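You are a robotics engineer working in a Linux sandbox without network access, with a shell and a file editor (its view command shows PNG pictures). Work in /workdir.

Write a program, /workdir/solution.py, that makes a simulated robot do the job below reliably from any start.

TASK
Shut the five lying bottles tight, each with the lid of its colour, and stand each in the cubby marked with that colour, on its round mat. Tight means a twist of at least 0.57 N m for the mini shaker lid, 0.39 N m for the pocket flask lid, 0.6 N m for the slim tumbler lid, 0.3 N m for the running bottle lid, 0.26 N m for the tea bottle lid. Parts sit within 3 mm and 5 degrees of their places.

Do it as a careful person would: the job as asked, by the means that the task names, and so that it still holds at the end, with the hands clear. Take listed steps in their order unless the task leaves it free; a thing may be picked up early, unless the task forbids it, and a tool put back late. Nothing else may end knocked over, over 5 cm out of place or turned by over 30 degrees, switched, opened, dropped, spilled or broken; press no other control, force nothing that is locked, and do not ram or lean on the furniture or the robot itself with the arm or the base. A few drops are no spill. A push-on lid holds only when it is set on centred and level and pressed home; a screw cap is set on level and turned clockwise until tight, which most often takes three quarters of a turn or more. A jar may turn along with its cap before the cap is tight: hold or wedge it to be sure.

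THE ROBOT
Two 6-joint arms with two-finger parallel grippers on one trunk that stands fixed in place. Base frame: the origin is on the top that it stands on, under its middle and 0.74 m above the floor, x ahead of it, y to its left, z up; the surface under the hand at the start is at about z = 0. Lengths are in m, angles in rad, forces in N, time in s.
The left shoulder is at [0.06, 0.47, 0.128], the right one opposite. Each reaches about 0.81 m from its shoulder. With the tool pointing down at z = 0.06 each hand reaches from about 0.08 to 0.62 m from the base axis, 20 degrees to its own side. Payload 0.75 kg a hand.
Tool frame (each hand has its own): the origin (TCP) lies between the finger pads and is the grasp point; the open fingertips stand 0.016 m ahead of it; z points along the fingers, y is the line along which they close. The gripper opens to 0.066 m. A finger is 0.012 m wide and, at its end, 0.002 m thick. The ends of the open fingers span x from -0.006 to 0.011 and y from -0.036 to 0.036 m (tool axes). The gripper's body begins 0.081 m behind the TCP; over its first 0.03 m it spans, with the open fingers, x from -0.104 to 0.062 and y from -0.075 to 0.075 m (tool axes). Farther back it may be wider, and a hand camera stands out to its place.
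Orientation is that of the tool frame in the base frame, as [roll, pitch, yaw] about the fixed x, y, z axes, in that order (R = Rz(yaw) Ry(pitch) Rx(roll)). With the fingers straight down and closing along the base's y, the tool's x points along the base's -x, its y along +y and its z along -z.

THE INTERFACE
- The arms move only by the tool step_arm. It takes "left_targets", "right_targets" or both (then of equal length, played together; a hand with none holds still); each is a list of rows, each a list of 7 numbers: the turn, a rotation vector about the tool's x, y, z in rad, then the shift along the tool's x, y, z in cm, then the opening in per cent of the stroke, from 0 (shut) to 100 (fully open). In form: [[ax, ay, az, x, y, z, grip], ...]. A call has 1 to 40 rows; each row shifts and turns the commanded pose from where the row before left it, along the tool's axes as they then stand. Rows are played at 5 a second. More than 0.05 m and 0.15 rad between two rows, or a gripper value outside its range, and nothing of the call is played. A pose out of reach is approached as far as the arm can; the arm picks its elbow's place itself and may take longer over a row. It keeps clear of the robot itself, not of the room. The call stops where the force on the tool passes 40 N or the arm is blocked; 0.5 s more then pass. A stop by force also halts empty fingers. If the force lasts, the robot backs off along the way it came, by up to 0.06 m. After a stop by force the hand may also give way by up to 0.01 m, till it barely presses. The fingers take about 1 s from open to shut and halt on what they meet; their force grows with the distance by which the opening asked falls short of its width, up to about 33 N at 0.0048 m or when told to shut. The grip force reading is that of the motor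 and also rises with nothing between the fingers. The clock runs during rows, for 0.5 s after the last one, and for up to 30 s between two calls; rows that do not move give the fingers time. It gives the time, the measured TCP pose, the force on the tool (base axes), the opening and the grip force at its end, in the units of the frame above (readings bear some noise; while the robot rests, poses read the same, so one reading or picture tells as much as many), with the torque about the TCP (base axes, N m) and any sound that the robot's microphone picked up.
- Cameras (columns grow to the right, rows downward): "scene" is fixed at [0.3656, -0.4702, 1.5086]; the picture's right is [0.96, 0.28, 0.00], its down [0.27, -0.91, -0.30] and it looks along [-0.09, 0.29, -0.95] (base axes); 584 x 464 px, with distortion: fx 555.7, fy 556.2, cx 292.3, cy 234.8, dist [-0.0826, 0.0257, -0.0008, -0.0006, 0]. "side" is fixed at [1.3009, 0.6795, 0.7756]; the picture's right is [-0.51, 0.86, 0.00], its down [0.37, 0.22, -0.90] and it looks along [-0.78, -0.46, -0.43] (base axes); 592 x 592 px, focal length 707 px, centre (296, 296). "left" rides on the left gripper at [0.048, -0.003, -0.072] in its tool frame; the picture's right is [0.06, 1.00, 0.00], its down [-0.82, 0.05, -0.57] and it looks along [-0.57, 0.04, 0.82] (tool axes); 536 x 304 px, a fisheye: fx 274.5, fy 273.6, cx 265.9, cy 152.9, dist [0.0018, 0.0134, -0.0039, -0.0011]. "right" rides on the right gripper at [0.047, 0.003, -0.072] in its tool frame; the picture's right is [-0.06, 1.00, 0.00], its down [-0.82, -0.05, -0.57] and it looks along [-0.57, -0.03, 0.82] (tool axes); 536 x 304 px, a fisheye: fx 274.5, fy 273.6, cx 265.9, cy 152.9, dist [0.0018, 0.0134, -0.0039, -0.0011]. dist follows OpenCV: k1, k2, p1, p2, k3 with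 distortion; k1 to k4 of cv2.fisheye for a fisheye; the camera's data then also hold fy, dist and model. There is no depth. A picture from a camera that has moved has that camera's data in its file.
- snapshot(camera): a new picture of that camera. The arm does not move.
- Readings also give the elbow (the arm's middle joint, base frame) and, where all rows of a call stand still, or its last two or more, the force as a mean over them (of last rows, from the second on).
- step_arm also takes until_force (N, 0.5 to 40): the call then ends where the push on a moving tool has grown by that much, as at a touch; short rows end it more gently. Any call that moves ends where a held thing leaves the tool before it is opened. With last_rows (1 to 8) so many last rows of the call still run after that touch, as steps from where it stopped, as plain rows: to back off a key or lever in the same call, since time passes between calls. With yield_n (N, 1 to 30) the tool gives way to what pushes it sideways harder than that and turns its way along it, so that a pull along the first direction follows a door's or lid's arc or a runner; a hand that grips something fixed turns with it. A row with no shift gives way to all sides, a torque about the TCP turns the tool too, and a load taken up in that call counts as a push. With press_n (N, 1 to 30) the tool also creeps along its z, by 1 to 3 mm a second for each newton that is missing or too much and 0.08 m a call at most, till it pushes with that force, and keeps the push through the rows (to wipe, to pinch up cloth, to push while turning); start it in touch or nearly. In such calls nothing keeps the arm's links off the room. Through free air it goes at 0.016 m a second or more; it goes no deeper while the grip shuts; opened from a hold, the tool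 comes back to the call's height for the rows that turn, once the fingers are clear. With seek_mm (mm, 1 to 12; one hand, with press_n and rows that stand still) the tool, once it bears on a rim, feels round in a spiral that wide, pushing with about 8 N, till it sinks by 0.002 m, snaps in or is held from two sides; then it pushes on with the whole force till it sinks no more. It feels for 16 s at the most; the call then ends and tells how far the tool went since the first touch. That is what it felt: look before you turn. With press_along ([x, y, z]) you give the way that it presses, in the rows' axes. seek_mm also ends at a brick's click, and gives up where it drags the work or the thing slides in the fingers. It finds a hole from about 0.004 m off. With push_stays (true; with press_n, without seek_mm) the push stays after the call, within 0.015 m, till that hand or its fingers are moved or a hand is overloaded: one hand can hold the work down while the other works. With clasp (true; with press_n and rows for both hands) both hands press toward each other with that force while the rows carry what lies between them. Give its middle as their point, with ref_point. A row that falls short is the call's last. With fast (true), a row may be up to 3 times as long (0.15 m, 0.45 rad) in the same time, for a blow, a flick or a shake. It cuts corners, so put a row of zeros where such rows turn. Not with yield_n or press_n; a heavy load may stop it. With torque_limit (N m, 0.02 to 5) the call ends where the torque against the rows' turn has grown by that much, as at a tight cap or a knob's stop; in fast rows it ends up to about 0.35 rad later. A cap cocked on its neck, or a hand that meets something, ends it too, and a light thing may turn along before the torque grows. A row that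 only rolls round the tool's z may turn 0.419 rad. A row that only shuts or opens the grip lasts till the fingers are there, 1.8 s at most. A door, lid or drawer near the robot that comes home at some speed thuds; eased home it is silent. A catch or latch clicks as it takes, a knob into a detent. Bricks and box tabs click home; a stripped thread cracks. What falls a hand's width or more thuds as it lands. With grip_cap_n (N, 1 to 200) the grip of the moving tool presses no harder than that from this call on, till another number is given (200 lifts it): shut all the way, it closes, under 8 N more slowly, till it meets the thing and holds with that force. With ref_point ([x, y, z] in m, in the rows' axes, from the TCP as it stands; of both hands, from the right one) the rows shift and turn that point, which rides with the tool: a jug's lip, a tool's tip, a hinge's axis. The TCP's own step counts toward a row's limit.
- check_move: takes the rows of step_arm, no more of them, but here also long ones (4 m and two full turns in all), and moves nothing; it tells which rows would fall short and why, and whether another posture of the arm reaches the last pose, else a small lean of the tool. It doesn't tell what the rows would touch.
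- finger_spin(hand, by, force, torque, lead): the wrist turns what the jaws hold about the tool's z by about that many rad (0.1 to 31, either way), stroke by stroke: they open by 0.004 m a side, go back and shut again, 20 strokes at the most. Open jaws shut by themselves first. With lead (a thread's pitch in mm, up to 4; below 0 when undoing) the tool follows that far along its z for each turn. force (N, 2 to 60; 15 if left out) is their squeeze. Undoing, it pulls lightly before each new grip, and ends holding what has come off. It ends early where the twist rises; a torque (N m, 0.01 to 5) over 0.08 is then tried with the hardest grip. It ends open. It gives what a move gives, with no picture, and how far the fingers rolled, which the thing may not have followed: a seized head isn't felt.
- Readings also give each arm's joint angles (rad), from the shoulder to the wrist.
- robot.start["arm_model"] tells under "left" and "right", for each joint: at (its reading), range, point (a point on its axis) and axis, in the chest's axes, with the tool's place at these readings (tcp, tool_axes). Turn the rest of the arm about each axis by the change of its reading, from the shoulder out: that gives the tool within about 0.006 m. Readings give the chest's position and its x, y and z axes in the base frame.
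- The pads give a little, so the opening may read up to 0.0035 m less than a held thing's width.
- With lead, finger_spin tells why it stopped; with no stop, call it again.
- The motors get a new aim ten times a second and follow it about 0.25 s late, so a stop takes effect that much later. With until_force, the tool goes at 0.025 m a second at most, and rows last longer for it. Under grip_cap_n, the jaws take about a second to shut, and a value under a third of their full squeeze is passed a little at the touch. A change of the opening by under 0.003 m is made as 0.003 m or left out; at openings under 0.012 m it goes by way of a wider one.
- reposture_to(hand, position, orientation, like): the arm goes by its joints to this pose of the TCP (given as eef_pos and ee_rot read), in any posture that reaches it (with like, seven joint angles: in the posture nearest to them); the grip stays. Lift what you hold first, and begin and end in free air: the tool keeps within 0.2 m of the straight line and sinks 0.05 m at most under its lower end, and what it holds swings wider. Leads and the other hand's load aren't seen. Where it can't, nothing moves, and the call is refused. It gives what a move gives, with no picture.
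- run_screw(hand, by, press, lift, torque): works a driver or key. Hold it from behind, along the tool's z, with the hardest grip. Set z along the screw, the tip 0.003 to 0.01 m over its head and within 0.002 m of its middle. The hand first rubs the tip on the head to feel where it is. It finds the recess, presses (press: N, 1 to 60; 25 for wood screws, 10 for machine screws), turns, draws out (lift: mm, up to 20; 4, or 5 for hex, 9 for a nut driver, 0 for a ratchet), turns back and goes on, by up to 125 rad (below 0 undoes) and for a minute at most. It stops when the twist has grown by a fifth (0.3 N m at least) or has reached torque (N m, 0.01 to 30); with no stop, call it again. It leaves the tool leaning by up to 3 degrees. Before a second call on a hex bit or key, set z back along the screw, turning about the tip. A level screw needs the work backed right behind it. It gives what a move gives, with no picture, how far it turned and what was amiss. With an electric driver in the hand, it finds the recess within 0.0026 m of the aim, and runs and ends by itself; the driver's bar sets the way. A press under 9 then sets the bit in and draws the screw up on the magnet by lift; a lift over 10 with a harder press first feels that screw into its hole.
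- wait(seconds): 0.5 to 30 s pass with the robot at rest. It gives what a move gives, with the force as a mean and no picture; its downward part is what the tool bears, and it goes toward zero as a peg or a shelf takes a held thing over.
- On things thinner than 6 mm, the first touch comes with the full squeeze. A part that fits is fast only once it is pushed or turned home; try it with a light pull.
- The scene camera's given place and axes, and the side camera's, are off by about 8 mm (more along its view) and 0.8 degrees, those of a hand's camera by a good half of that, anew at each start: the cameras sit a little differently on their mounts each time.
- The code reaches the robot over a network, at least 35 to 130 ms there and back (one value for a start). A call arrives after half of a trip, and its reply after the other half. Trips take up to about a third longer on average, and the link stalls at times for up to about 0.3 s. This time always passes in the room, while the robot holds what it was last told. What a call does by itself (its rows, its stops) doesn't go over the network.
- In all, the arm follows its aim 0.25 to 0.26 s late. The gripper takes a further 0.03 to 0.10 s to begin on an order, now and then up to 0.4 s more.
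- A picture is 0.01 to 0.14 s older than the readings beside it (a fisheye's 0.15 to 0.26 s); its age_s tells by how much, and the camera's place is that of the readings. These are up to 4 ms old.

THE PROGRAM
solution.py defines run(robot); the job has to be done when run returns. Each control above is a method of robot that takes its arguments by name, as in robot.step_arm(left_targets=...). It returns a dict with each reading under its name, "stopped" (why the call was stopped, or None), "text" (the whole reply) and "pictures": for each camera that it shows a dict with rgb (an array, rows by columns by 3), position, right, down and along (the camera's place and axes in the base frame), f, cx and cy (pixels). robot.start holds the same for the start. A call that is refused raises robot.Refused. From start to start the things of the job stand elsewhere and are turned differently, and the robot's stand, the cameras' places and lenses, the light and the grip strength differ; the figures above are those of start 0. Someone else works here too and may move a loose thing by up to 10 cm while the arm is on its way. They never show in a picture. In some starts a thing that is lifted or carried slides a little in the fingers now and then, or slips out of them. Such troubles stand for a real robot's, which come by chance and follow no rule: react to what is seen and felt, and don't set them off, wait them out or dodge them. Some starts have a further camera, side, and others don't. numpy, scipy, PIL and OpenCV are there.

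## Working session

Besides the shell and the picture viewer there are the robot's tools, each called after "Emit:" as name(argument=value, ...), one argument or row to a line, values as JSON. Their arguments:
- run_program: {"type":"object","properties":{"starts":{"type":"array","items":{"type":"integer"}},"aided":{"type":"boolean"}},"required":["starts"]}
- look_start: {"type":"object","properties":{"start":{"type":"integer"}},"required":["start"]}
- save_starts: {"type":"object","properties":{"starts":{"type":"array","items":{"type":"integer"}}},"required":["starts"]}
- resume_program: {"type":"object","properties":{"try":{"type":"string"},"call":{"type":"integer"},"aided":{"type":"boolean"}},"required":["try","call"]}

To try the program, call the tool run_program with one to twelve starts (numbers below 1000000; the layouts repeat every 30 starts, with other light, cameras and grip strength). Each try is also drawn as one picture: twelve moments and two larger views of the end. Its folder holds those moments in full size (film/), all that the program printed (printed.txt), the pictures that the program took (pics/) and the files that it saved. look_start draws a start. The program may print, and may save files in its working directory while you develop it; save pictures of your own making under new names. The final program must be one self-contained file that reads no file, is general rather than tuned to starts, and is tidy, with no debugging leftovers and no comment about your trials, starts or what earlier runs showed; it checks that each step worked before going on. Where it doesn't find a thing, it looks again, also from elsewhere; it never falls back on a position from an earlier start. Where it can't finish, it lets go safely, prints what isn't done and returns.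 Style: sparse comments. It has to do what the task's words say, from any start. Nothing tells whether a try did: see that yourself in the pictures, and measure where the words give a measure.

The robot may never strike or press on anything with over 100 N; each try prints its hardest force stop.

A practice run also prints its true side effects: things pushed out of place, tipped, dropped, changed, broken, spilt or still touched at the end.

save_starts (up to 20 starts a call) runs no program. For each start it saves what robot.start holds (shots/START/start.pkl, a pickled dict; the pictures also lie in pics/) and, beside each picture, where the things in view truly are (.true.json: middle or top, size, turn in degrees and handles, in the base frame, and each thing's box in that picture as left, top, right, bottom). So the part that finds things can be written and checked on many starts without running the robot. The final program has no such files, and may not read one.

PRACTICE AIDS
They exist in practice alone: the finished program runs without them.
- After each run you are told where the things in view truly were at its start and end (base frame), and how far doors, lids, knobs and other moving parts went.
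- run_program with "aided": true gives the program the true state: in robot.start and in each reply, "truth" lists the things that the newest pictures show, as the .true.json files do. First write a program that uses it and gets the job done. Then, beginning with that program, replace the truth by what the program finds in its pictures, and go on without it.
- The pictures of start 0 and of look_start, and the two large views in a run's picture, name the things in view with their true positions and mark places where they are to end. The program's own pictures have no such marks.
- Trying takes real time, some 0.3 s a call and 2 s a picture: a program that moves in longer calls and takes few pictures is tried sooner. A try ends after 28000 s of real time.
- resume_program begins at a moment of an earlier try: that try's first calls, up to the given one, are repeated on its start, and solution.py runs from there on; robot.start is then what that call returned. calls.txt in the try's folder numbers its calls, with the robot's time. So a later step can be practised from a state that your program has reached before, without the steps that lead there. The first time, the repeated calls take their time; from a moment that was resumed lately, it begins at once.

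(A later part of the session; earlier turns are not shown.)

```bash
cd /workdir; cat src/30_world.py src/40_motion.py
```

```text
# ---------------------------------------------------------------- estimate of the scene

def about(point):
    """Maps a twist about the base origin to the same twist about point."""
    M = np.eye(6)
    M[3:, :3] = np.cross(point, np.eye(3))
    return M


class Belief:
    """Mean and covariance of all that is estimated."""

    def __init__(self):
        self.x, self.P = np.zeros(0), np.zeros((0, 0))

    def add(self, sigma):
        slots = len(self.x) + np.arange(len(sigma))
        self.x, self.P = np.pad(self.x, (0, len(sigma))), np.pad(self.P, (0, len(sigma)))
        self.loosen(slots, sigma)
        return slots

    def copy(self):
        return self.x.copy(), self.P.copy()

    def restore(self, copy):
        self.x, self.P = (a.copy() for a in copy)

    def loosen(self, slots, sigma, keep=1.0):
        keep = np.broadcast_to(keep, len(slots))
        self.x[slots] *= keep
        self.P[slots] *= keep[:, None]
        self.P[:, slots] *= keep
        self.P[slots, slots] += np.square(sigma)

    def learn(self, J, miss, sigma, gate=np.inf):
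        """Takes in a measurement, unless it lies more than gate deviations off."""
        trust = np.linalg.inv(J @ self.P @ J.T + np.eye(len(J)) * np.square(sigma))
        if miss @ trust @ miss < gate ** 2:
            gain = self.P @ J.T @ trust
            self.x, self.P = self.x + gain @ miss, self.P - gain @ J @ self.P


class Frame:
    """An uncertain pose, fixed in the room or riding on a parent; sigma lists three turns, then three shifts."""

    def __init__(self, belief, T, sigma, parent=None, shape=None):
        self.belief, self.slots, self.shape = belief, belief.add(np.zeros(6)), shape
        self.put(T, sigma, parent)

    def put(self, T, sigma, parent=None, pivot=None):
        self.rest, self.parent, self.pivot = T, parent, T[:3, 3] if pivot is None else pivot
        self.belief.loosen(self.slots, sigma, 0.0)

    def loosen(self, sigma):
        self.belief.loosen(self.slots, sigma)

    @property
    def local(self):
        x = self.belief.x[self.slots]
        return pose(rotation(x[:3]), self.pivot + x[3:]) @ shift(-self.pivot) @ self.rest

    @property
    def T(self):
        return self.parent.T @ self.local if self.parent else self.local

    def motion(self):
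        """The twist of this frame for a change of each estimated number."""
        J = self.parent.motion() if self.parent else np.zeros((6, len(self.belief.x)))
        base = self.parent.T if self.parent else np.eye(4)
        pivot = apply(base, self.pivot + self.belief.x[self.slots[3:]])
        J[:, self.slots] += about(-pivot) @ np.kron(np.eye(2), base[:3, :3])
        return J


class Linkage:
    """Where an arm truly is: its readings plus fixed offsets, the play of the gears and a rest that wanders."""
    OFFSET = np.array([0.6, 1, 1, 1.5, 2, 3]) * DEG
    WANDER = np.array([0.12, 0.12, 0.15, 0.15, 0.2, 0.2]) * DEG
    PLAY = np.array([0.17, 0, 0, 0, 0, 0]) * DEG
    PLAY_SIGMA = np.array([0.15, 0.1, 0.1, 0.15, 0.15, 0.2]) * DEG

    def __init__(self, belief, side, reading):
        self.belief, self.side = belief, side
        self.offset, self.wander, self.play = (belief.add(s) for s in (self.OFFSET, self.WANDER, self.PLAY_SIGMA))
        belief.x[self.play] = self.PLAY
        self.read, self.flank = read_joints(reading, side), np.zeros(6)

    def advance(self, postures):
        for q in postures:
            step = q - self.read
            self.flank = np.clip(self.flank + step / (0.3 * DEG), -1, 1)
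            keep = np.exp(-np.abs(step) / 0.15 - np.abs(step[:5]).sum() / 0.6)
            self.belief.loosen(self.wander, self.WANDER * np.sqrt(1 - keep ** 2), keep)
            self.read = q

    @property
    def error(self):
        x = self.belief.x
        return x[self.offset] + x[self.wander] - self.flank * x[self.play]

    @property
    def q(self):
        return self.read + self.error

    @property
    def T(self):
        return forward(self.side, self.q)

    def motion(self):
        J, screws = np.zeros((6, len(self.belief.x))), joint_screws(self.side, self.q)
        J[:, self.offset] = J[:, self.wander] = screws
        J[:, self.play] = -screws * self.flank
        return J


def unhidden(eye, points, scenery, tint=None):
    """Which points nothing hides from eye; given a tint, also with nothing of that tint behind them."""
    free, distance = np.ones(len(points), bool), np.linalg.norm(points - eye, axis=1)
    for T, shape in scenery:
        sight = apply(inverse(T), eye), unit(points - eye) @ T[:3, :3]
        free &= (shape.depth(*sight) > distance - 0.002) & np.logical_not(shape.blends(*sight, tint))
    return free


class Sighting:
    """The colour borders of one thing as measured in one picture."""
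    MISFIT = np.array([0.15 * DEG] * 3 + [0.00025] * 3)

    def __init__(self, view, camera, thing, scenery, reach=None):
        belief, Tc, To = thing.belief, camera.T, thing.T
        M, centre = inverse(Tc) @ To, apply(To, thing.shape.middle)
        self.J = about(centre) @ (thing.motion() - camera.motion())
        scenery = [(other.T, other.shape) for other in scenery if other is not thing]
        parts = []
        for tint, points, normals in thing.shape.outline(inverse(M)[:3, 3], view.f):
            seen = view.inside(view.project(apply(M, points)))
            if seen.any():
                seen[seen] = unhidden(Tc[:3, 3], apply(To, points[seen]), scenery, tint)
            if seen.any():
                parts.append((tint, apply(M, points[seen]), normals[seen] @ M[:3, :3].T))
        self.count = sum(len(p) for _, p, _ in parts)
        if self.count < 6:
            self.count = self.support = self.against = 0
            return
        points, normals = (np.vstack([part[k] for part in parts]) for k in (1, 2))
        zoom = view.f / np.linalg.norm(points, axis=1, keepdims=True)
        pull = normals @ Tc[:3, :3].T * zoom
        self.A = np.c_[np.cross(apply(Tc, points) - centre, pull), pull]
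        self.noise = np.hypot(0.5, 0.0003 * np.median(zoom))
        self.least = 8 * np.sqrt(0.5 * self.noise)
        spread = np.sqrt(np.einsum('ij,jk,ik->i', self.A, self.J @ belief.P @ self.J.T, self.A).max())
        self.reach = float(np.clip(3 * spread + 2 if reach is None else reach, self.least, 45))
        rim = 0.3 * np.median(zoom) * thing.shape.radius if isinstance(thing.shape, Solid) and self.reach < 2.5 * self.least else 0
        self.miss, self.sure = map(np.concatenate, zip(*[view.edges(p, n, t, self.reach, rim) for t, p, n in parts]))
        inner, _ = view.across(points, normals, [-3])
        self.support = self.sure @ (np.abs(self.miss) < 2.4 * self.noise)
        self.against = (likeness(inner[:, 0], 'grey') @ (self.sure < 0.3)
                        + self.sure @ (np.abs(self.miss) > 3.5 * self.noise))
        self.pixels = view.project(points)

    def information(self, change, scale):
        scale = max(scale, 1.5 * self.noise)
        weight = self.sure / (1 + ((self.miss - self.A @ (self.J @ change)) / scale) ** 2) / (scale / 1.5) ** 2
        A = np.c_[self.A, self.miss]
        swell = weight @ A  # all borders may be seen too far out or in together
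        N = A.T @ (weight[:, None] * A) - np.outer(swell, swell) / (weight.sum() + self.noise ** -2)
        N = np.linalg.solve(np.eye(6) + N[:6, :6] * self.MISFIT ** 2, N[:6])
        return self.J.T @ N[:, :6] @ self.J, self.J.T @ N[:, 6]


def fit(view, camera, things, scenery=()):
    """Moves the belief till the things' outlines match the picture; gives the sightings."""
    belief = camera.belief
    prior, P = belief.x.copy(), belief.P
    sightings = {t: s for t in things for s in [Sighting(view, camera, t, scenery)] if s.count}
    settled = 0
    while sightings and settled < 2:
        settled += all(s.reach < 1.1 * s.least for s in sightings.values())
        change = np.zeros(len(prior))
        for share in (0.5, 0.25, 0.15):
            H, g = map(sum, zip(*[s.information(change, share * s.reach) for s in sightings.values()]))
            P = np.linalg.solve(np.eye(len(prior)) + belief.P @ H, belief.P)
            change = prior + P @ (g + H @ (belief.x - prior)) - belief.x
        belief.x = belief.x + change
        sightings = {t: s for t, old in sightings.items()
                     for s in [Sighting(view, camera, t, scenery, 0.6 * old.reach)] if s.count}
    belief.P = (P + P.T) / 2
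    return sightings


# ---------------------------------------------------------------- clearance and routes

class Trouble(Exception):
    """A step did not go as it should."""


def arm_cover():
    """Spheres round the left arm's links, in mm: link, x, y, z, radius, and the way they slide as the fingers open."""
    rows = []
    for s in (1, -1):
        rows += [(1, 60, 22 * s, 300, 31, 0), (1, 25, 20 * s, 295, 28, 0)]
        rows += [(2, 0, (28 - 22 * t) * s, 200 * t, 23, 0) for t in np.linspace(0.2, 1, 5)]
        rows += [(3, 3, 10 * s, z, 26, 0) for z in (235, 268, 300)] + [(3, 8 * s, -31, z, 16, 0) for z in (212, 230)]
        rows += [(5, x, y * s, -92, 20, 0) for x in (-12, 8) for y in (20, 57)]
        rows += [(5, -97, 10 * s, -111, 17, 0), (5, -75, 10 * s, -119, 16, 0)]
        rows += [(5, x, y * s, z, r, s) for x, y, z, r in (
            (4, 0, 12, 4.5), (4, 2, 3, 6), (2, 4.5, -10, 8), (-7, 10, -27, 9), (9, 10, -27, 9),
            (-14, 14, -48, 12), (15, 14, -48, 12), (0, 16, -66, 17))]
    rows += [(1, 0, 0, z, 26, 0) for z in range(130, 280, 24)]
    rows += [(4, 0, 0, 35, 32, 0), (5, 0, 0, -140, 30, 0), (5, -8, 0, -105, 33, 0), (5, -48, 0, -118, 16, 0),
             (5, 50, 0, -80, 14, 0), (5, 30, 0, -82, 16, 0)]
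    rows = np.array(rows)
    return rows[:, 0].astype(int), rows[:, 1:4] / 1000, rows[:, 4] / 1000, rows[:, 5]


COVER_LINK, COVER_AT, COVER_RADIUS, COVER_SLIDE = arm_cover()


def arm_spheres(side, q, width):
    F = link_frames(side, q)[..., COVER_LINK, :3, :]
    at = (COVER_AT + np.outer(COVER_SLIDE, Y) * width / 2) * [1, SIDE[side], 1]
    return np.einsum('...ij,...j->...i', F[..., :3], at) + F[..., 3], COVER_RADIUS


class Space:
    """How far one arm and its load stay from the table, the rack, the things and the other arm."""
    SPAN = 0.67

    def __init__(self, side, width, rack, things, other=None, load=None):
        self.side, self.width, self.other = side, width, other
        self.rack, self.things = (inverse(rack.T), rack.shape), [(inverse(T), shape) for T, shape in things]
        self.load = np.zeros((0, 4))
        if load:
            T, shape = load
            self.load = np.c_[apply(T, shape.spheres()[:, :3]), shape.spheres()[:, 3]]

    def gap(self, postures, landing=False):
        """At a landing the fingers and the load are meant to come near the table or the cubby's floor."""
        postures = np.asarray(postures)
        gaps = np.full(postures.shape[:-1], -1.0)
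        valid = ((postures > LOW) & (postures < HIGH)).all(-1)
        q = postures[valid]
        if len(q):
            gaps[valid] = np.concatenate([self.measure(q[k:k + 300], landing) for k in range(0, len(q), 300)])
        return gaps

    def measure(self, q, landing):
        centres, radii = arm_spheres(self.side, q, self.width)
        centres = np.concatenate([centres, apply(forward(self.side, q), self.load[:, :3])], 1)
        radii, carried = np.r_[radii, self.load[:, 3]], np.ones(len(self.load), bool)
        raised = centres + Z * 0.03 * (landing & np.r_[COVER_SLIDE != 0, carried] & (centres[..., 2] < 0.06))[..., None]
        near = [raised[..., 2], self.SPAN - np.abs(centres[..., 1]), self.rack[1].distance(apply(self.rack[0], raised))]
        near += [shape.distance(apply(T, centres)) for T, shape in self.things]
        foot = np.linalg.norm(centres[..., :2] - shoulder(self.side)[:2], axis=-1) - 0.12
        near.append(np.where(np.r_[COVER_LINK > 2, carried], foot, 1))
        if self.other:
            near.append((cdist(centres.reshape(-1, 3), self.other[0]) - self.other[1]).min(1).reshape(len(q), -1))
        return (np.min(near, 0) - radii).min(1)

    def rating(self, poses, stretch=0.75):
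        """The gap at landing poses, less a charge for a stretched arm and for joints near their ends."""
        q = solve_joints(self.side, poses)
        spare = np.minimum(q - LOW, HIGH - q).min(-1)
        charge = 0.25 * (stretch - q[..., 2]).clip(0) ** 2 + 0.1 * (0.12 - spare).clip(0)
        gap = self.gap(q, True)
        return np.minimum(gap, 0.02 + 0.05 * (gap - 0.02)) - np.nan_to_num(charge)


def fill(corners, step=0.03):
    """Postures along the straight joint-space legs between corners."""
    legs = [np.linspace(a, b, 1 + max(1, int(np.ceil((np.abs(b - a) * REACH).max() / step / REACH[0]))))[1:]
            for a, b in zip(corners, corners[1:])]
    return np.vstack([corners[:1]] + legs)


REACH = np.array([0.55, 0.55, 0.45, 0.25, 0.25, 0.12])  # about how far a radian of each joint moves the hand


def route(space, start, goal, margin=0.025, keep_low=False):
    """A short way between two postures, bent by two random corners where the straight one is not clear."""
    if not followable(np.array([goal, goal])):
        raise Trouble('out of the reach of the %s arm' % space.side)
    ends = space.gap([start, goal])
    rng = np.random.default_rng(0)
    best, least = None, np.inf
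    spread = np.array([1, 1, 1, 1.5, 1.2, 1.5])
    corners = np.array([start + (goal - start) / 3, goal + (start - goal) / 3])

    def cost(pair):
        path = fill([start, *pair, goal], 0.04)
        run = np.r_[0, np.cumsum(np.linalg.norm(np.diff(path, axis=0) * REACH, axis=1))]
        wanted = np.minimum(margin, np.minimum(ends[0] + 0.25 * run, ends[1] + 0.25 * (run[-1] - run)) - 0.002)
        short = (wanted - space.gap(path)).clip(0)
        height = forward(space.side, path)[:, 2, 3].mean() * 3 * keep_low
        return run[-1] + height + 30 * short.max() + 5 * short.mean() * len(path) ** 0.5, short.max(), path

    for attempt in range(700):
        scale = rng.choice([0.05, 0.12, 0.3, 0.6])
        pair = corners + (attempt > 0) * scale * spread * rng.normal(size=(2, 6)) * (rng.random((2, 6)) < 0.5)
        if attempt % 10 == 1:
            pair = np.array([start, goal]) + rng.random() * np.array([0, -0.5, -0.1, 0, 0, 0])
        pair = pair.clip(LOW + 0.02, HIGH - 0.02)
        value, short, path = cost(pair)
        if value < least:
            corners, least, best = pair, value, (short, path)
        if best[0] == 0 and (attempt >= 120 or attempt == 0 and not keep_low):
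            break
    if best[0] > margin / 2:
        raise Trouble('no clear way for the %s arm' % space.side)
    return best[1]


def straight(side, A, B):
    distance, angle = apart(A, B)
    shares = np.linspace(0, 1, 2 + int(max(distance / 0.008, angle / 0.04)))
    return solve_joints(side, np.array([between(A, B, share) for share in shares]))


def followable(path):
    return bool(((path > LOW) & (path < HIGH)).all() and np.abs(np.diff(path, axis=0)).max() < 0.4)


# ---------------------------------------------------------------- moving an arm

def yielding(side, q):
    """How far each joint trails its aim through friction, and how far it droops under the arm's weight."""
    weight = np.linalg.norm(link_frames(side, q)[[2, 4, 5], :2, 3] - shoulder(side)[:2], axis=1) @ [7.2, 9.3, 4]
    return np.array([4, 0.5 + 1.35 * weight, 5.5, 3, 2, 4.5]) / 1000, np.array([0, 3.8 * weight, 0, 0, 0, 0]) / 1000


class Arm:
    FINEST = np.array([0.7, 1.2, 1.5, 2, 2, 3]) / 1000

    def __init__(self, world, side):
        self.world, self.side = world, side
        self.linkage = Linkage(world.belief, side, world.reading)
        self.tool = Frame(world.belief, np.eye(4), [0, 0, 0, 0.0003, 0.0003, 0.0015], self.linkage, Fingers(self.width))
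        self.flank, self.opening, self.load = np.zeros(6), 100, None

    @property
    def width(self):
        return self.world.reading[self.side + '_width']

    @property
    def twist(self):
        """The torque against a clockwise roll."""
        return -self.T[:3, 2] @ self.world.reading[self.side + '_ft_torque']

    @property
    def T(self):
        return self.tool.T

    @property
    def q(self):
        return solve_joints(self.side, self.T)

    def spheres(self):
        return arm_spheres(self.side, self.q, self.width)

    def to_read(self, postures):
        """What the joints read when the fingers truly are where these postures put them."""
        return solve_joints(self.side, forward(self.side, postures) @ inverse(self.tool.local)) - self.linkage.error

    def call(self, control, passed=(), **arguments):
        reading = self.world.reading = getattr(self.world.robot, control)(**arguments)
        self.linkage.advance([*passed, read_joints(reading, self.side)])
        other = self.world.arms[OTHER[self.side]]
        other.linkage.advance([read_joints(reading, other.side)])
        return reading

    def play(self, postures, rest=1, **options):
        """Runs the joints through postures, aiming past them by their friction; gives the reason of a stop."""
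        q, flank, aims = self.linkage.read, self.flank, []
        for posture in [q, *postures]:
            flank = np.clip(flank + (posture - q) / self.FINEST, -1, 1)
            friction, droop = yielding(self.side, posture)
            aims.append(posture + flank * friction - droop)
            q = posture
        poses = forward(self.side, np.array(aims))
        steps = [inverse(A) @ B for A, B in zip(poses, poses[1:])] + [np.eye(4)] * rest
        rows = [np.r_[rotvec(S[:3, :3]), 100 * S[:3, 3], self.opening].round(6).tolist() for S in steps]
        stopped = self.call('step_arm', postures[:-1], **{self.side + '_targets': rows}, **options)['stopped']
        aimed = self.linkage.read if stopped or 'press_n' in options else aims[-1]
        self.flank = np.clip((aimed + droop - self.linkage.read) / friction, -1, 1)
        return stopped

    def follow(self, path, speed, **options):
        """Runs along a path of true postures, easing in and out."""
        path = self.to_read(path)
        path += np.linspace(1, 0, len(path))[:, None] * (self.linkage.read - path[0])
        poses = forward(self.side, path)
        moves = np.array([apart(A, B) for A, B in zip(poses, poses[1:])])
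        ticks = np.max([moves[:, 0] / (speed / 5), moves[:, 1] / 0.085, np.abs(np.diff(path, axis=0)).max(1) / 0.13], 0)
        clock = np.r_[0, np.cumsum(ticks + 1e-6)]
        count = int(np.ceil(clock[-1] + 1.5))
        pace = np.minimum(1, np.minimum(np.arange(count) + 1, count - np.arange(count)) / 2.5)
        when = np.cumsum(pace) / pace.sum() * clock[-1]
        postures = np.array([np.interp(when, clock, joint) for joint in path.T]).T
        for part in np.array_split(postures, 1 + count // 39):
            stopped = self.play(part, **options)
            if stopped:
                raise Trouble('the %s arm was stopped: %s' % (self.side, stopped))

    def glide(self, T, speed=0.06, **options):
        path = straight(self.side, self.T, T)
        if not followable(path):
            raise Trouble('the %s arm cannot go straight there' % self.side)
        self.follow(path, speed, **options)

    def travel(self, T, margin=0.025):
        space = self.world.space(self.side, [self.load], self.width, self.load and (self.load.local, self.load.shape), True)
        self.follow(route(space, self.q, solve_joints(self.side, T), margin, bool(self.load)), 0.13 if self.load else 0.17)

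    def settle(self, T, within=0.001):
        """Nudges the arm till the tool is at T."""
        for _ in range(5):
            distance, angle = apart(self.T, T)
            if distance < within and angle < 8 * within:
                return
            self.glide(T)

    def grip(self, width):
        self.opening = min(100.0, 100 * float(width) / OPEN)
        self.play([])

    def roll(self, angle, step, lead=0.0, **options):
        """Turns the wrist clockwise by steps, sinking by lead for each radian; gives the reason of a stop."""
        angles = np.linspace(0, angle, 2 + int(abs(angle) / step))[1:]
        postures = solve_joints(self.side, forward(self.side, self.linkage.read) @ placed(0, 0, lead * angles, angles))
        if not followable(np.vstack([self.linkage.read, postures])):
            raise Trouble('the %s wrist cannot turn that far' % self.side)
        return self.play(postures, **options)
```

```bash
cd /workdir; cat src/50_scene.py src/55_plans.py
```

```text
# ---------------------------------------------------------------- finding and following things

UPRIGHT, LYING, OVERTURNED = 0, np.pi / 2, np.pi  # how far the axis of a resting thing leans
CIRCLE = level(np.arange(12) * np.pi / 6)


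def resting(shape, lean, x, y, yaw, floor=0.0):
    """Poses of a thing at rest with its middle over x, y; its top points toward yaw when it lies."""
    height = shape.radius if lean == LYING else shape.height / 2
    return placed(x, y, floor + height, yaw) @ turn(1, lean) @ shift(-shape.middle)


class Thing(Frame):
    def __init__(self, belief, model, shape, lean):
        super().__init__(belief, resting(shape, lean, 0, 0, 0), np.zeros(6), shape=shape)
        self.model, self.facing, self.moves = model, 0, 0
        self.found = self.tight = self.shelved = False

    @property
    def name(self):
        return self.model.name + ' lid' * (self.shape is self.model.lid)

    @property
    def two_faced(self):
        return self.model.steel and self.shape is self.model.bottle

    @property
    def middle(self):
        return apply(self.T, self.shape.middle)

    @property
    def lean(self):
        return (UPRIGHT, LYING, OVERTURNED)[int(round(angle_between(self.T[:3, 2], Z) / LYING))]

    def rest_at(self, T, sigma):
        self.put(T, [0, 0, 0.1 * (abs(T[2, 2]) < 0.5), sigma, sigma, 0], pivot=apply(T, self.shape.middle))
        self.found = True

    def unsettle(self, by=0.008):
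        """Allows for a slide between the fingers, or for a push along the table."""
        if self.parent:
            self.loosen(by * np.array([1, 12, 1, 0.75, 0.06, 0.75]))
        else:
            self.loosen(by * np.array([0, 0, 12 * (self.lean == LYING), 1, 1, 0]))


class World:
    TABLE = np.arange(0.1, 0.54, 0.006), np.arange(-0.7, 0.7, 0.006)

    def __init__(self, robot):
        self.robot, self.reading, self.belief = robot, robot.start, Belief()
        self.arms = {side: Arm(self, side) for side in SIDE}
        self.bottles = {tint: Thing(self.belief, m, m.bottle, LYING) for tint, m in MODELS.items()}
        self.lids = {tint: Thing(self.belief, m, m.lid, UPRIGHT) for tint, m in MODELS.items()}
        self.rack = Frame(self.belief, np.eye(4), np.zeros(6), shape=Rack([]))
        self.cameras, self.views = {}, {name: View(picture) for name, picture in robot.start['pictures'].items()}
        for name, view in self.views.items():
            if name in SIDE:
                tool, mount = self.arms[name].tool, inverse(read_pose(self.reading, name)) @ view.stated
                self.cameras[name] = Frame(self.belief, mount, [0.3 * DEG] * 3 + [0.005] * 3, tool)
                fit(view, self.cameras[name], [tool])
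            else:
                pivot = Frame(self.belief, shift(0.35 * X), [0.5 * DEG] * 3 + [0.02, 0.02, 0.012])
                self.cameras[name] = Frame(self.belief, inverse(pivot.T) @ view.stated, np.zeros(6), pivot)

    @property
    def wanted(self):
        return [*self.bottles.values(), *self.lids.values()]

    @property
    def things(self):
        return [thing for thing in self.wanted if thing.found]

    @property
    def scenery(self):
        return [self.rack, *self.things, *(Balls(*arm.spheres()) for arm in self.arms.values())]

    def space(self, side, ignore=(), width=OPEN, load=None, other_arm=False):
        things = [(t.T, t.shape) for t in self.things if t not in ignore]
        return Space(side, width, self.rack, things, other_arm and self.arms[OTHER[side]].spheres(), load)

    def snapshot(self, name):
        picture = self.robot.snapshot(camera=name)['pictures'][name]
        self.views[name] = View(picture, self.views[name].white)

    def colours(self, name, points):
        """What the newest picture shows at these points; black outside it."""
        view = self.views[name]
        px = view.project(apply(inverse(self.cameras[name].T), points.reshape(-1, 3)))
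        inside = view.inside(px)
        px = np.where(inside[:, None], px, 0).round().astype(int)
        return (view.image[px[:, 1], px[:, 0]] * inside[:, None]).reshape(points.shape)

    def find_rack(self, name):
        """Looks for the top board with its five tags, and reads their order."""
        along, across = grid([0.008, 0.027], np.linspace(-0.028, 0.028, 3))
        tags = np.array([np.c_[along, across + k * Rack.PITCH, along * 0 + Rack.TOP] for k in range(-2, 3)])
        along, across = grid([-0.048, -0.008], np.linspace(-0.318, 0.318, 16))
        board = np.c_[along, across, along * 0 + Rack.TOP]
        x, y, yaw = grid(np.arange(0.08, 0.36, 0.007), np.arange(-0.2, 0.2, 0.008), np.arange(-12, 13, 3) * DEG)
        poses = placed(x, y, 0, yaw)
        colours = self.colours(name, apply(poses, board))
        wooden = (likeness(colours, 'wood') - likeness(colours, 'grey')).mean(1)
        likely = np.argsort(-wooden)[:3000]
        colours = self.colours(name, apply(poses[likely], tags.reshape(-1, 3)))
        tinted = np.array([likeness(colours, tint).reshape(-1, 5, 6).mean(2) for tint in MODELS])
        orders = np.array(list(itertools.permutations(range(5))))
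        match = tinted[orders, :, range(5)].mean(1) + wooden[likely]
        order, best = np.unravel_index(match.argmax(), match.shape)
        if (tinted[orders[order], best, range(5)] > 0.4).sum() < 2:
            return False
        self.rack.shape = Rack([list(MODELS)[k] for k in orders[order]])
        self.rack.put(poses[likely[best]], [0, 0, 2 * DEG, 0.1, 0.1, 0])
        self.align(name, self.rack, self.rack.T[:3, 3])
        fit(self.views[name], self.cameras[name], [self.rack])
        self.rack.loosen([0, 0, 0.3 * DEG, 0.005, 0.005, 0])
        return True

    def sight_line(self, name, thing):
        """Two directions across the line of sight to a thing, and how it moves along them with the belief."""
        camera, middle = self.cameras[name], apply(thing.T, thing.shape.middle)
        across = np.linalg.svd([middle - camera.T[:3, 3]])[2][1:]
        return across, across @ (about(middle) @ (thing.motion() - camera.motion()))[3:]

    def align(self, name, thing, point):
        """Takes in that the middle of a thing shows roughly where point does."""
        across, J = self.sight_line(name, thing)
        self.belief.learn(J, across @ (point - apply(thing.T, thing.shape.middle)), 0.004, 4)

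    def guesses(self, name, thing, lean, least=0.3):
        """Resting poses in which the thing would cover patches of its colour, the likeliest first."""
        shape, eye = thing.shape, self.cameras[name].T[:3, 3]
        scenery = [(t.T, t.shape) for t in [self.rack, *self.things] if t is not thing]

        def cover(poses, filling):
            points = apply(poses, filling)
            colours = self.colours(name, points)
            tinted = (likeness(colours, shape.tint) + 2 * likeness(colours, shape.tint, True)) / 3
            tinted[tinted > 0] *= unhidden(eye, points[tinted > 0], scenery, shape.tint)
            return (tinted - likeness(colours, 'grey') / 2).mean(1)

        x, y = grid(*self.TABLE)
        spots = apply(inverse(self.rack.T), np.c_[x, y, 0 * x + Rack.FLOOR])
        x, y = (a[self.rack.shape.distance(spots) > 0.01] for a in (x, y))
        patch = cover(placed(*apply(resting(shape, lean, x, y, 0), shape.middle).T), 0.017 * CIRCLE)
        likely = np.argsort(-patch)[:300]
        k, yaw = grid(likely[patch[likely] > 0.1], np.arange(0, np.pi, 7.5 * DEG) if lean == LYING else [0.0])
        x, y = x[k.astype(int)], y[k.astype(int)]
        poses = resting(shape, lean, x, y, yaw)
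        centring = shift(shape.middle - Z * shape.painted.mean()) if lean == LYING else np.eye(4)
        scores = cover(poses @ centring, shape.filling())
        for _ in range(2):
            if not len(scores) or scores.max() < least:
                return
            best = scores.argmax()
            scores[np.hypot(x - x[best], y - y[best]) < 0.03 + shape.height / 2] = 0
            yield poses[best] @ centring

    def stripes(self, name, thing, T):
        """How much the picture is striped lengthwise, like bare steel, where the bottle's neck would be."""
        eye = self.cameras[name].T[:3, 3]
        h, a = grid(thing.shape.height - np.array([0.003, 0.006, 0.009]),
                    bearing(apply(inverse(T), eye)) + np.linspace(-1, 1, 9))
        points = apply(T, thing.model.neck * level(a) + Z * h[:, None])
        bright = self.colours(name, points).max(-1)
        scenery = [(other.T, other.shape) for other in self.scenery if other is not thing]
        if bright.min() == 0 or not unhidden(eye, points, scenery).all():
            return np.nan
        return np.abs(np.diff(bright.reshape(3, 9), 2).mean(0)).mean()

    def check_facing(self, name, bottle):
        """A steel bottle's colour ends alike at foot and neck, so the neck's shine tells which is which."""
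        T = bottle.shape.end_for_end(bottle.T)
        bottle.facing += np.nan_to_num(self.stripes(name, bottle, bottle.T) - self.stripes(name, bottle, T))
        if bottle.facing < 0:
            bottle.facing = -bottle.facing
            self.set_at(name, bottle, T)
            fit(self.views[name], self.cameras[name], [bottle], self.scenery)

    def set_at(self, name, thing, T):
        thing.rest_at(T, 0.1)
        self.align(name, thing, thing.middle)

    def trial(self, name, thing, place):
        """How well a thing fits the picture after place() has set it somewhere; nothing changes."""
        saved, state, axis = self.belief.copy(), dict(vars(thing)), thing.T[:3, 2]
        place()
        seen = fit(self.views[name], self.cameras[name], [thing], self.scenery).get(thing)
        score, alike = 0, axis @ thing.T[:3, 2]
        if seen and seen.support > max(24 if name in SIDE else 10, 0.3 * seen.count, 2 * seen.against):
            score = (seen.support - seen.against) * (1 if alike > 0.5 else 0.9 if alike < -0.5 else 0.6)
        self.belief.restore(saved)
        vars(thing).update(state)
        return score

    def find(self, name, thing, least=0):
        """Sets a thing where the newest picture shows it best, if that scores more than least."""
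        options = [thing.unsettle] * thing.found
        for lean in () if thing.parent else (UPRIGHT, LYING):
            for T in self.guesses(name, thing, lean):
                ways = sorted([T, thing.shape.end_for_end(T)], key=lambda way: -way[:3, 2] @ thing.T[:3, 2])
                for T in [T] if lean == UPRIGHT else ways[:1] if thing.two_faced else ways:
                    options.append(lambda T=T: self.set_at(name, thing, T))
        scores = [self.trial(name, thing, place) for place in options]
        if max(scores, default=0) <= least:
            return False
        options[int(np.argmax(scores))]()
        thing.facing = 0.05
        return True

    def study(self, name):
        """Corrects the belief by the newest picture, and searches it for what is not where it was."""
        view, camera = self.views[name], self.cameras[name]
        loose = [t for t in self.things if not t.parent and not t.shelved]
        known = [self.rack, *(t for t in self.things if not t.shelved)] if name in SIDE else loose
        for thing in sorted(loose, key=lambda t: angle_between(t.middle - camera.T[:3, 3], camera.T[:3, 2])):
            J = self.sight_line(name, thing)[1]
            if name not in SIDE:
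                thing.unsettle(0.003)
            elif np.trace(J @ self.belief.P @ J.T) > 0.011 ** 2:
                for T in itertools.islice(self.guesses(name, thing, thing.lean, 0.65), 1):
                    self.align(name, thing, apply(T, thing.shape.middle))
        before = self.belief.copy()
        seen = fit(view, camera, known, self.scenery)
        doubtful = [t for t in self.things if t in seen and seen[t].against > 4 + 0.4 * seen[t].support]
        if doubtful:
            self.belief.restore(before)
            fit(view, camera, [t for t in known if t not in doubtful], self.scenery)
        for thing in self.wanted:
            old = seen[thing] if thing in doubtful else None
            if old or not thing.found:
                if self.find(name, thing, max(0, old.support - old.against + 5) if old else 0):
                    seen.update(fit(view, camera, [thing], self.scenery))
                elif old and old.against > max(15, 2 * old.support, 0.4 * old.count) and not thing.parent:
                    thing.found = False
        for thing in self.things:
            if thing in seen and not thing.parent:
                if thing.two_faced and thing.lean == LYING:
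                    self.check_facing(name, thing)
                if name not in SIDE:
                    thing.unsettle(0.003)
        return seen

    def look(self, name):
        self.snapshot(name)
        return self.study(name)


# ---------------------------------------------------------------- plans
# A grip is a tool pose in a round thing's frame; it heads along the frame's x, which may be twirled at will.

HEADINGS = np.arange(24) * 15 * DEG
SWEEP = np.linspace(90, -90, 7) * DEG  # headings of a screwing stroke that keep the hand's bulge off the rack
FEASIBLE = 0.002


def grip_at(height, pitch, camera_on_top=False, short=0.0):
    return aim([0, 0, height], 0, pitch * DEG, np.pi * camera_on_top) @ shift(-Z * short)


def crown_grip(thing):
    """From straight above, on a lid."""
    return grip_at(thing.model.skirt + thing.model.seat * (thing.shape is thing.model.shut) - 0.003, 90)


def holding_grips(bottle):
    return [grip_at(bottle.model.bottle.height - 0.055, pitch) for pitch in (3, 10)]


def carrying_grips(thing):
    model = thing.model
    if thing.shape is model.lid:
        return [grip_at(model.skirt - 0.004, pitch, top) for pitch in (90, 70, 50) for top in (False, True)]
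    if thing.shape is model.bottle or thing.lean == LYING:
        return [grip_at(thing.shape.height / 2 + 0.015, pitch, top) for pitch in (10, 25) for top in (False, True)]
    return [crown_grip(thing)] + [grip_at(0.1, pitch, top) for pitch in (15, 40) for top in (False, True)]


def release_width(thing, grip):
    return thing.shape.girth(grip[2, 3]) + 0.008


def rate_stand(world, side, thing, grip, poses, ignore=()):
    """How well an arm can take a thing at these poses, or set it there."""
    ignore, tools = [thing, *ignore], poses @ grip
    empty, loaded = (world.space(side, ignore, OPEN, load) for load in (None, (inverse(grip), thing.shape)))
    scores = loaded.rating(tools)
    good = scores > 0
    scores[good] = np.min([scores[good], empty.rating(tools[good] @ shift(-Z * 0.045), 0.55),
                           loaded.rating(shift(Z * 0.025) @ tools[good], 0.55)], 0)
    return scores


def plan_pick(world, side, thing, grip, ignore=()):
    """The best way for the thing's x to point when it is gripped, and its rating."""
    toward = -Z[None] if thing.lean == LYING else level(HEADINGS)
    scores = rate_stand(world, side, thing, grip, twirled(thing.T, toward), ignore)
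    return scores.max(), toward[scores.argmax()]


def plan_shutting(world, bottle):
    """Which arm holds the bottle, by which grip and where, while the other screws the lid on."""
    model, lid = bottle.model, world.lids.get(bottle.model.tint)
    best = (-1, None)
    for holder, screwer in OTHER.items():
        picks = [(plan_pick(world, holder, bottle, grip)[0], grip) for grip in holding_grips(bottle)]
        fetch = plan_pick(world, screwer, lid, crown_grip(lid))[0] if lid else 1
        if min(fetch, max(score for score, _ in picks)) < FEASIBLE:
            continue
        x, y = grid(np.arange(0.3, 0.44, 0.01), np.arange(-0.02, 0.13, 0.01) * SIDE[screwer])
        above = world.space(screwer, [bottle, lid])
        strokes = np.min([above.rating(placed(x, y, 0, SWEEP[:, None]) @ grip_at(height + model.skirt, 90), stretch)
                          for height, stretch in ((model.seat, 0.75), (model.seat + 0.035, 0.55))], (0, 1))
        k, heading = grid(np.flatnonzero(strokes > 0), np.arange(70, 171, 10) * DEG * SIDE[screwer])
        k = k.astype(int)
        poses = placed(x[k], y[k], 0, heading)
        for pick, grip in picks if len(k) else ():
            scores = np.minimum(strokes[k], rate_stand(world, holder, bottle, grip, poses, [lid]))
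            score = min(scores.max(), pick + 0.005, fetch + 0.005) if pick >= FEASIBLE else -1
            best = max(best, (score, (bottle, holder, grip, poses[scores.argmax()])), key=lambda plan: plan[0])
    return best


def lane(place, grip, way, shares):
    """Tool poses from a bottle's place in a cubby (share 0) out to the open (share 1)."""
    swing, dip, rise = way
    late = (1.5 * shares - 0.5).clip(0)
    out = placed(-0.085 * shares, 0, rise * shares)
    return place @ turn(2, swing * late) @ out @ grip @ turn(1, -dip * shares)


def cubby(world, bottle, heading):
    return world.rack.T @ placed(*world.rack.shape.mat(bottle.model.tint), np.pi + heading)


def plan_lane(world, side, bottle, grip, place, loaded):
    """The best way into a cubby with the bottle, or out of it with the fingers just clear of it."""
    if loaded:
        space = world.space(side, [bottle], bottle.shape.girth(grip[2, 3]), (inverse(grip), bottle.shape))
    else:
        space = world.space(side, [bottle], release_width(bottle, grip))
    ways = grid(np.array([0, -20, 20, -40, 40]) * DEG, np.array([0, 8, 16]) * DEG, [0.012, 0.03]).T
    poses = np.array([lane(place, grip, way, np.linspace(0.125, 1, 8)) for way in ways])
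    ratings = space.rating(poses, 0.6)
    scores = ratings.min(1) + 0.1 * ratings[:, -1] - np.abs(ways) @ [0.001, 0.003, 0]
    return ratings[scores.argmax()].min(), ways[scores.argmax()]


def plan_shelving(world, bottle):
    """Which arm stands a shut bottle in its cubby, by which grip and heading."""
    model, finals = bottle.model, []
    headings = np.array([0, -3, 3, -6, 6]) * DEG
    heights = (0.08, 0.1, model.seat + model.skirt / 2)
    for side, height, pitch in itertools.product(SIDE, heights, range(10, 46, 5)):
        grip = grip_at(height + 0.004 * (pitch > 20), pitch, True, 0.006)
        space = world.space(side, [bottle], release_width(bottle, grip), (inverse(grip), bottle.shape))
        scores = space.rating(cubby(world, bottle, headings) @ grip)
        finals.append((scores.max(), side, grip, headings[scores.argmax()]))
    best = (-1, None)
    for score, side, grip, heading in sorted(finals, key=lambda final: -final[0]):
        if score > max(best[0], 0):
            score = min(score, plan_pick(world, side, bottle, grip)[0])
        for loaded in (True, False):
            if score > max(best[0], 0):
                score = min(score, plan_lane(world, side, bottle, grip, cubby(world, bottle, heading), loaded)[0])
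        best = max(best, (score, (bottle, side, grip, heading)), key=lambda plan: plan[0])
    return best


def free_spots(world, thing):
    """Places on the table for a thing, and how well each keeps it out of the way."""
    x, y = grid(np.arange(0.2, 0.48, 0.03), np.arange(-0.6, 0.61, 0.03))
    points = np.c_[x, y, 0 * x + 0.02]
    room = np.min([t.shape.distance(apply(inverse(t.T), points)) for t in [world.rack, *world.things] if t is not thing], 0)
    room -= thing.shape.radius
    ahead, aside, _ = apply(inverse(world.rack.T), points).T
    if thing.shape is thing.model.lid:
        merit = np.minimum(room, 0.05) + np.minimum(np.abs(y), 0.25) / 2 + np.minimum(ahead, 0.15) / 4
    else:
        merit = np.minimum(room, 0.12) + np.minimum(np.abs(aside), 0.47) / 2
    usable = (room > 0.025) & ((ahead > 0) | (np.abs(aside) > Rack.HALF))
    return x[usable], y[usable], merit[usable]


def plan_spot(world, side, thing, grip):
    """Where an arm best stands a thing, so that the arm that needs it next can take it."""
    model = thing.model
    x, y, merit = free_spots(world, thing)
    if thing.shape is model.lid:
        user, next_grip = 'left' if world.bottles[model.tint].middle[1] < 0 else 'right', crown_grip(thing)
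    elif thing.tight:
        user, next_grip = 'left' if cubby(world, thing, 0)[1, 3] > -0.03 else 'right', grip_at(0.1, 20, True)
    else:
        user, next_grip = side, holding_grips(thing)[-1]
    poses = placed(x[:, None], y[:, None], 0, HEADINGS[::2])
    wanted = rate_stand(world, user, thing, next_grip, poses).max(1)
    poses, merit = poses[wanted > 0], (merit + 4 * wanted)[wanted > 0]
    scores = rate_stand(world, side, thing, grip, poses)
    value = np.where(scores > FEASIBLE, 4 * scores + merit[:, None], -1)
    return (value.max(), poses.reshape(-1, 4, 4)[value.argmax()]) if value.size else (-1, None)


def plan_moving(world, thing):
    """Which arm moves a thing out of the way, and by which grip."""
    picks = [(plan_pick(world, side, thing, grip)[0] - 0.003 * abs(grip[0, 2]), side, grip)
             for side in SIDE for grip in carrying_grips(thing)]
    best = (-1, None)
    for side in SIDE:
        ranked = sorted((pick for pick in picks if pick[1] == side), key=lambda pick: -pick[0])
        for score, _, grip in ranked[:2]:
            if score > 0:
                value = plan_spot(world, side, thing, grip)[0]
                best = max(best, (value + 4 * score if value > 0 else -1, (thing, side, grip)), key=lambda plan: plan[0])
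    return best
```

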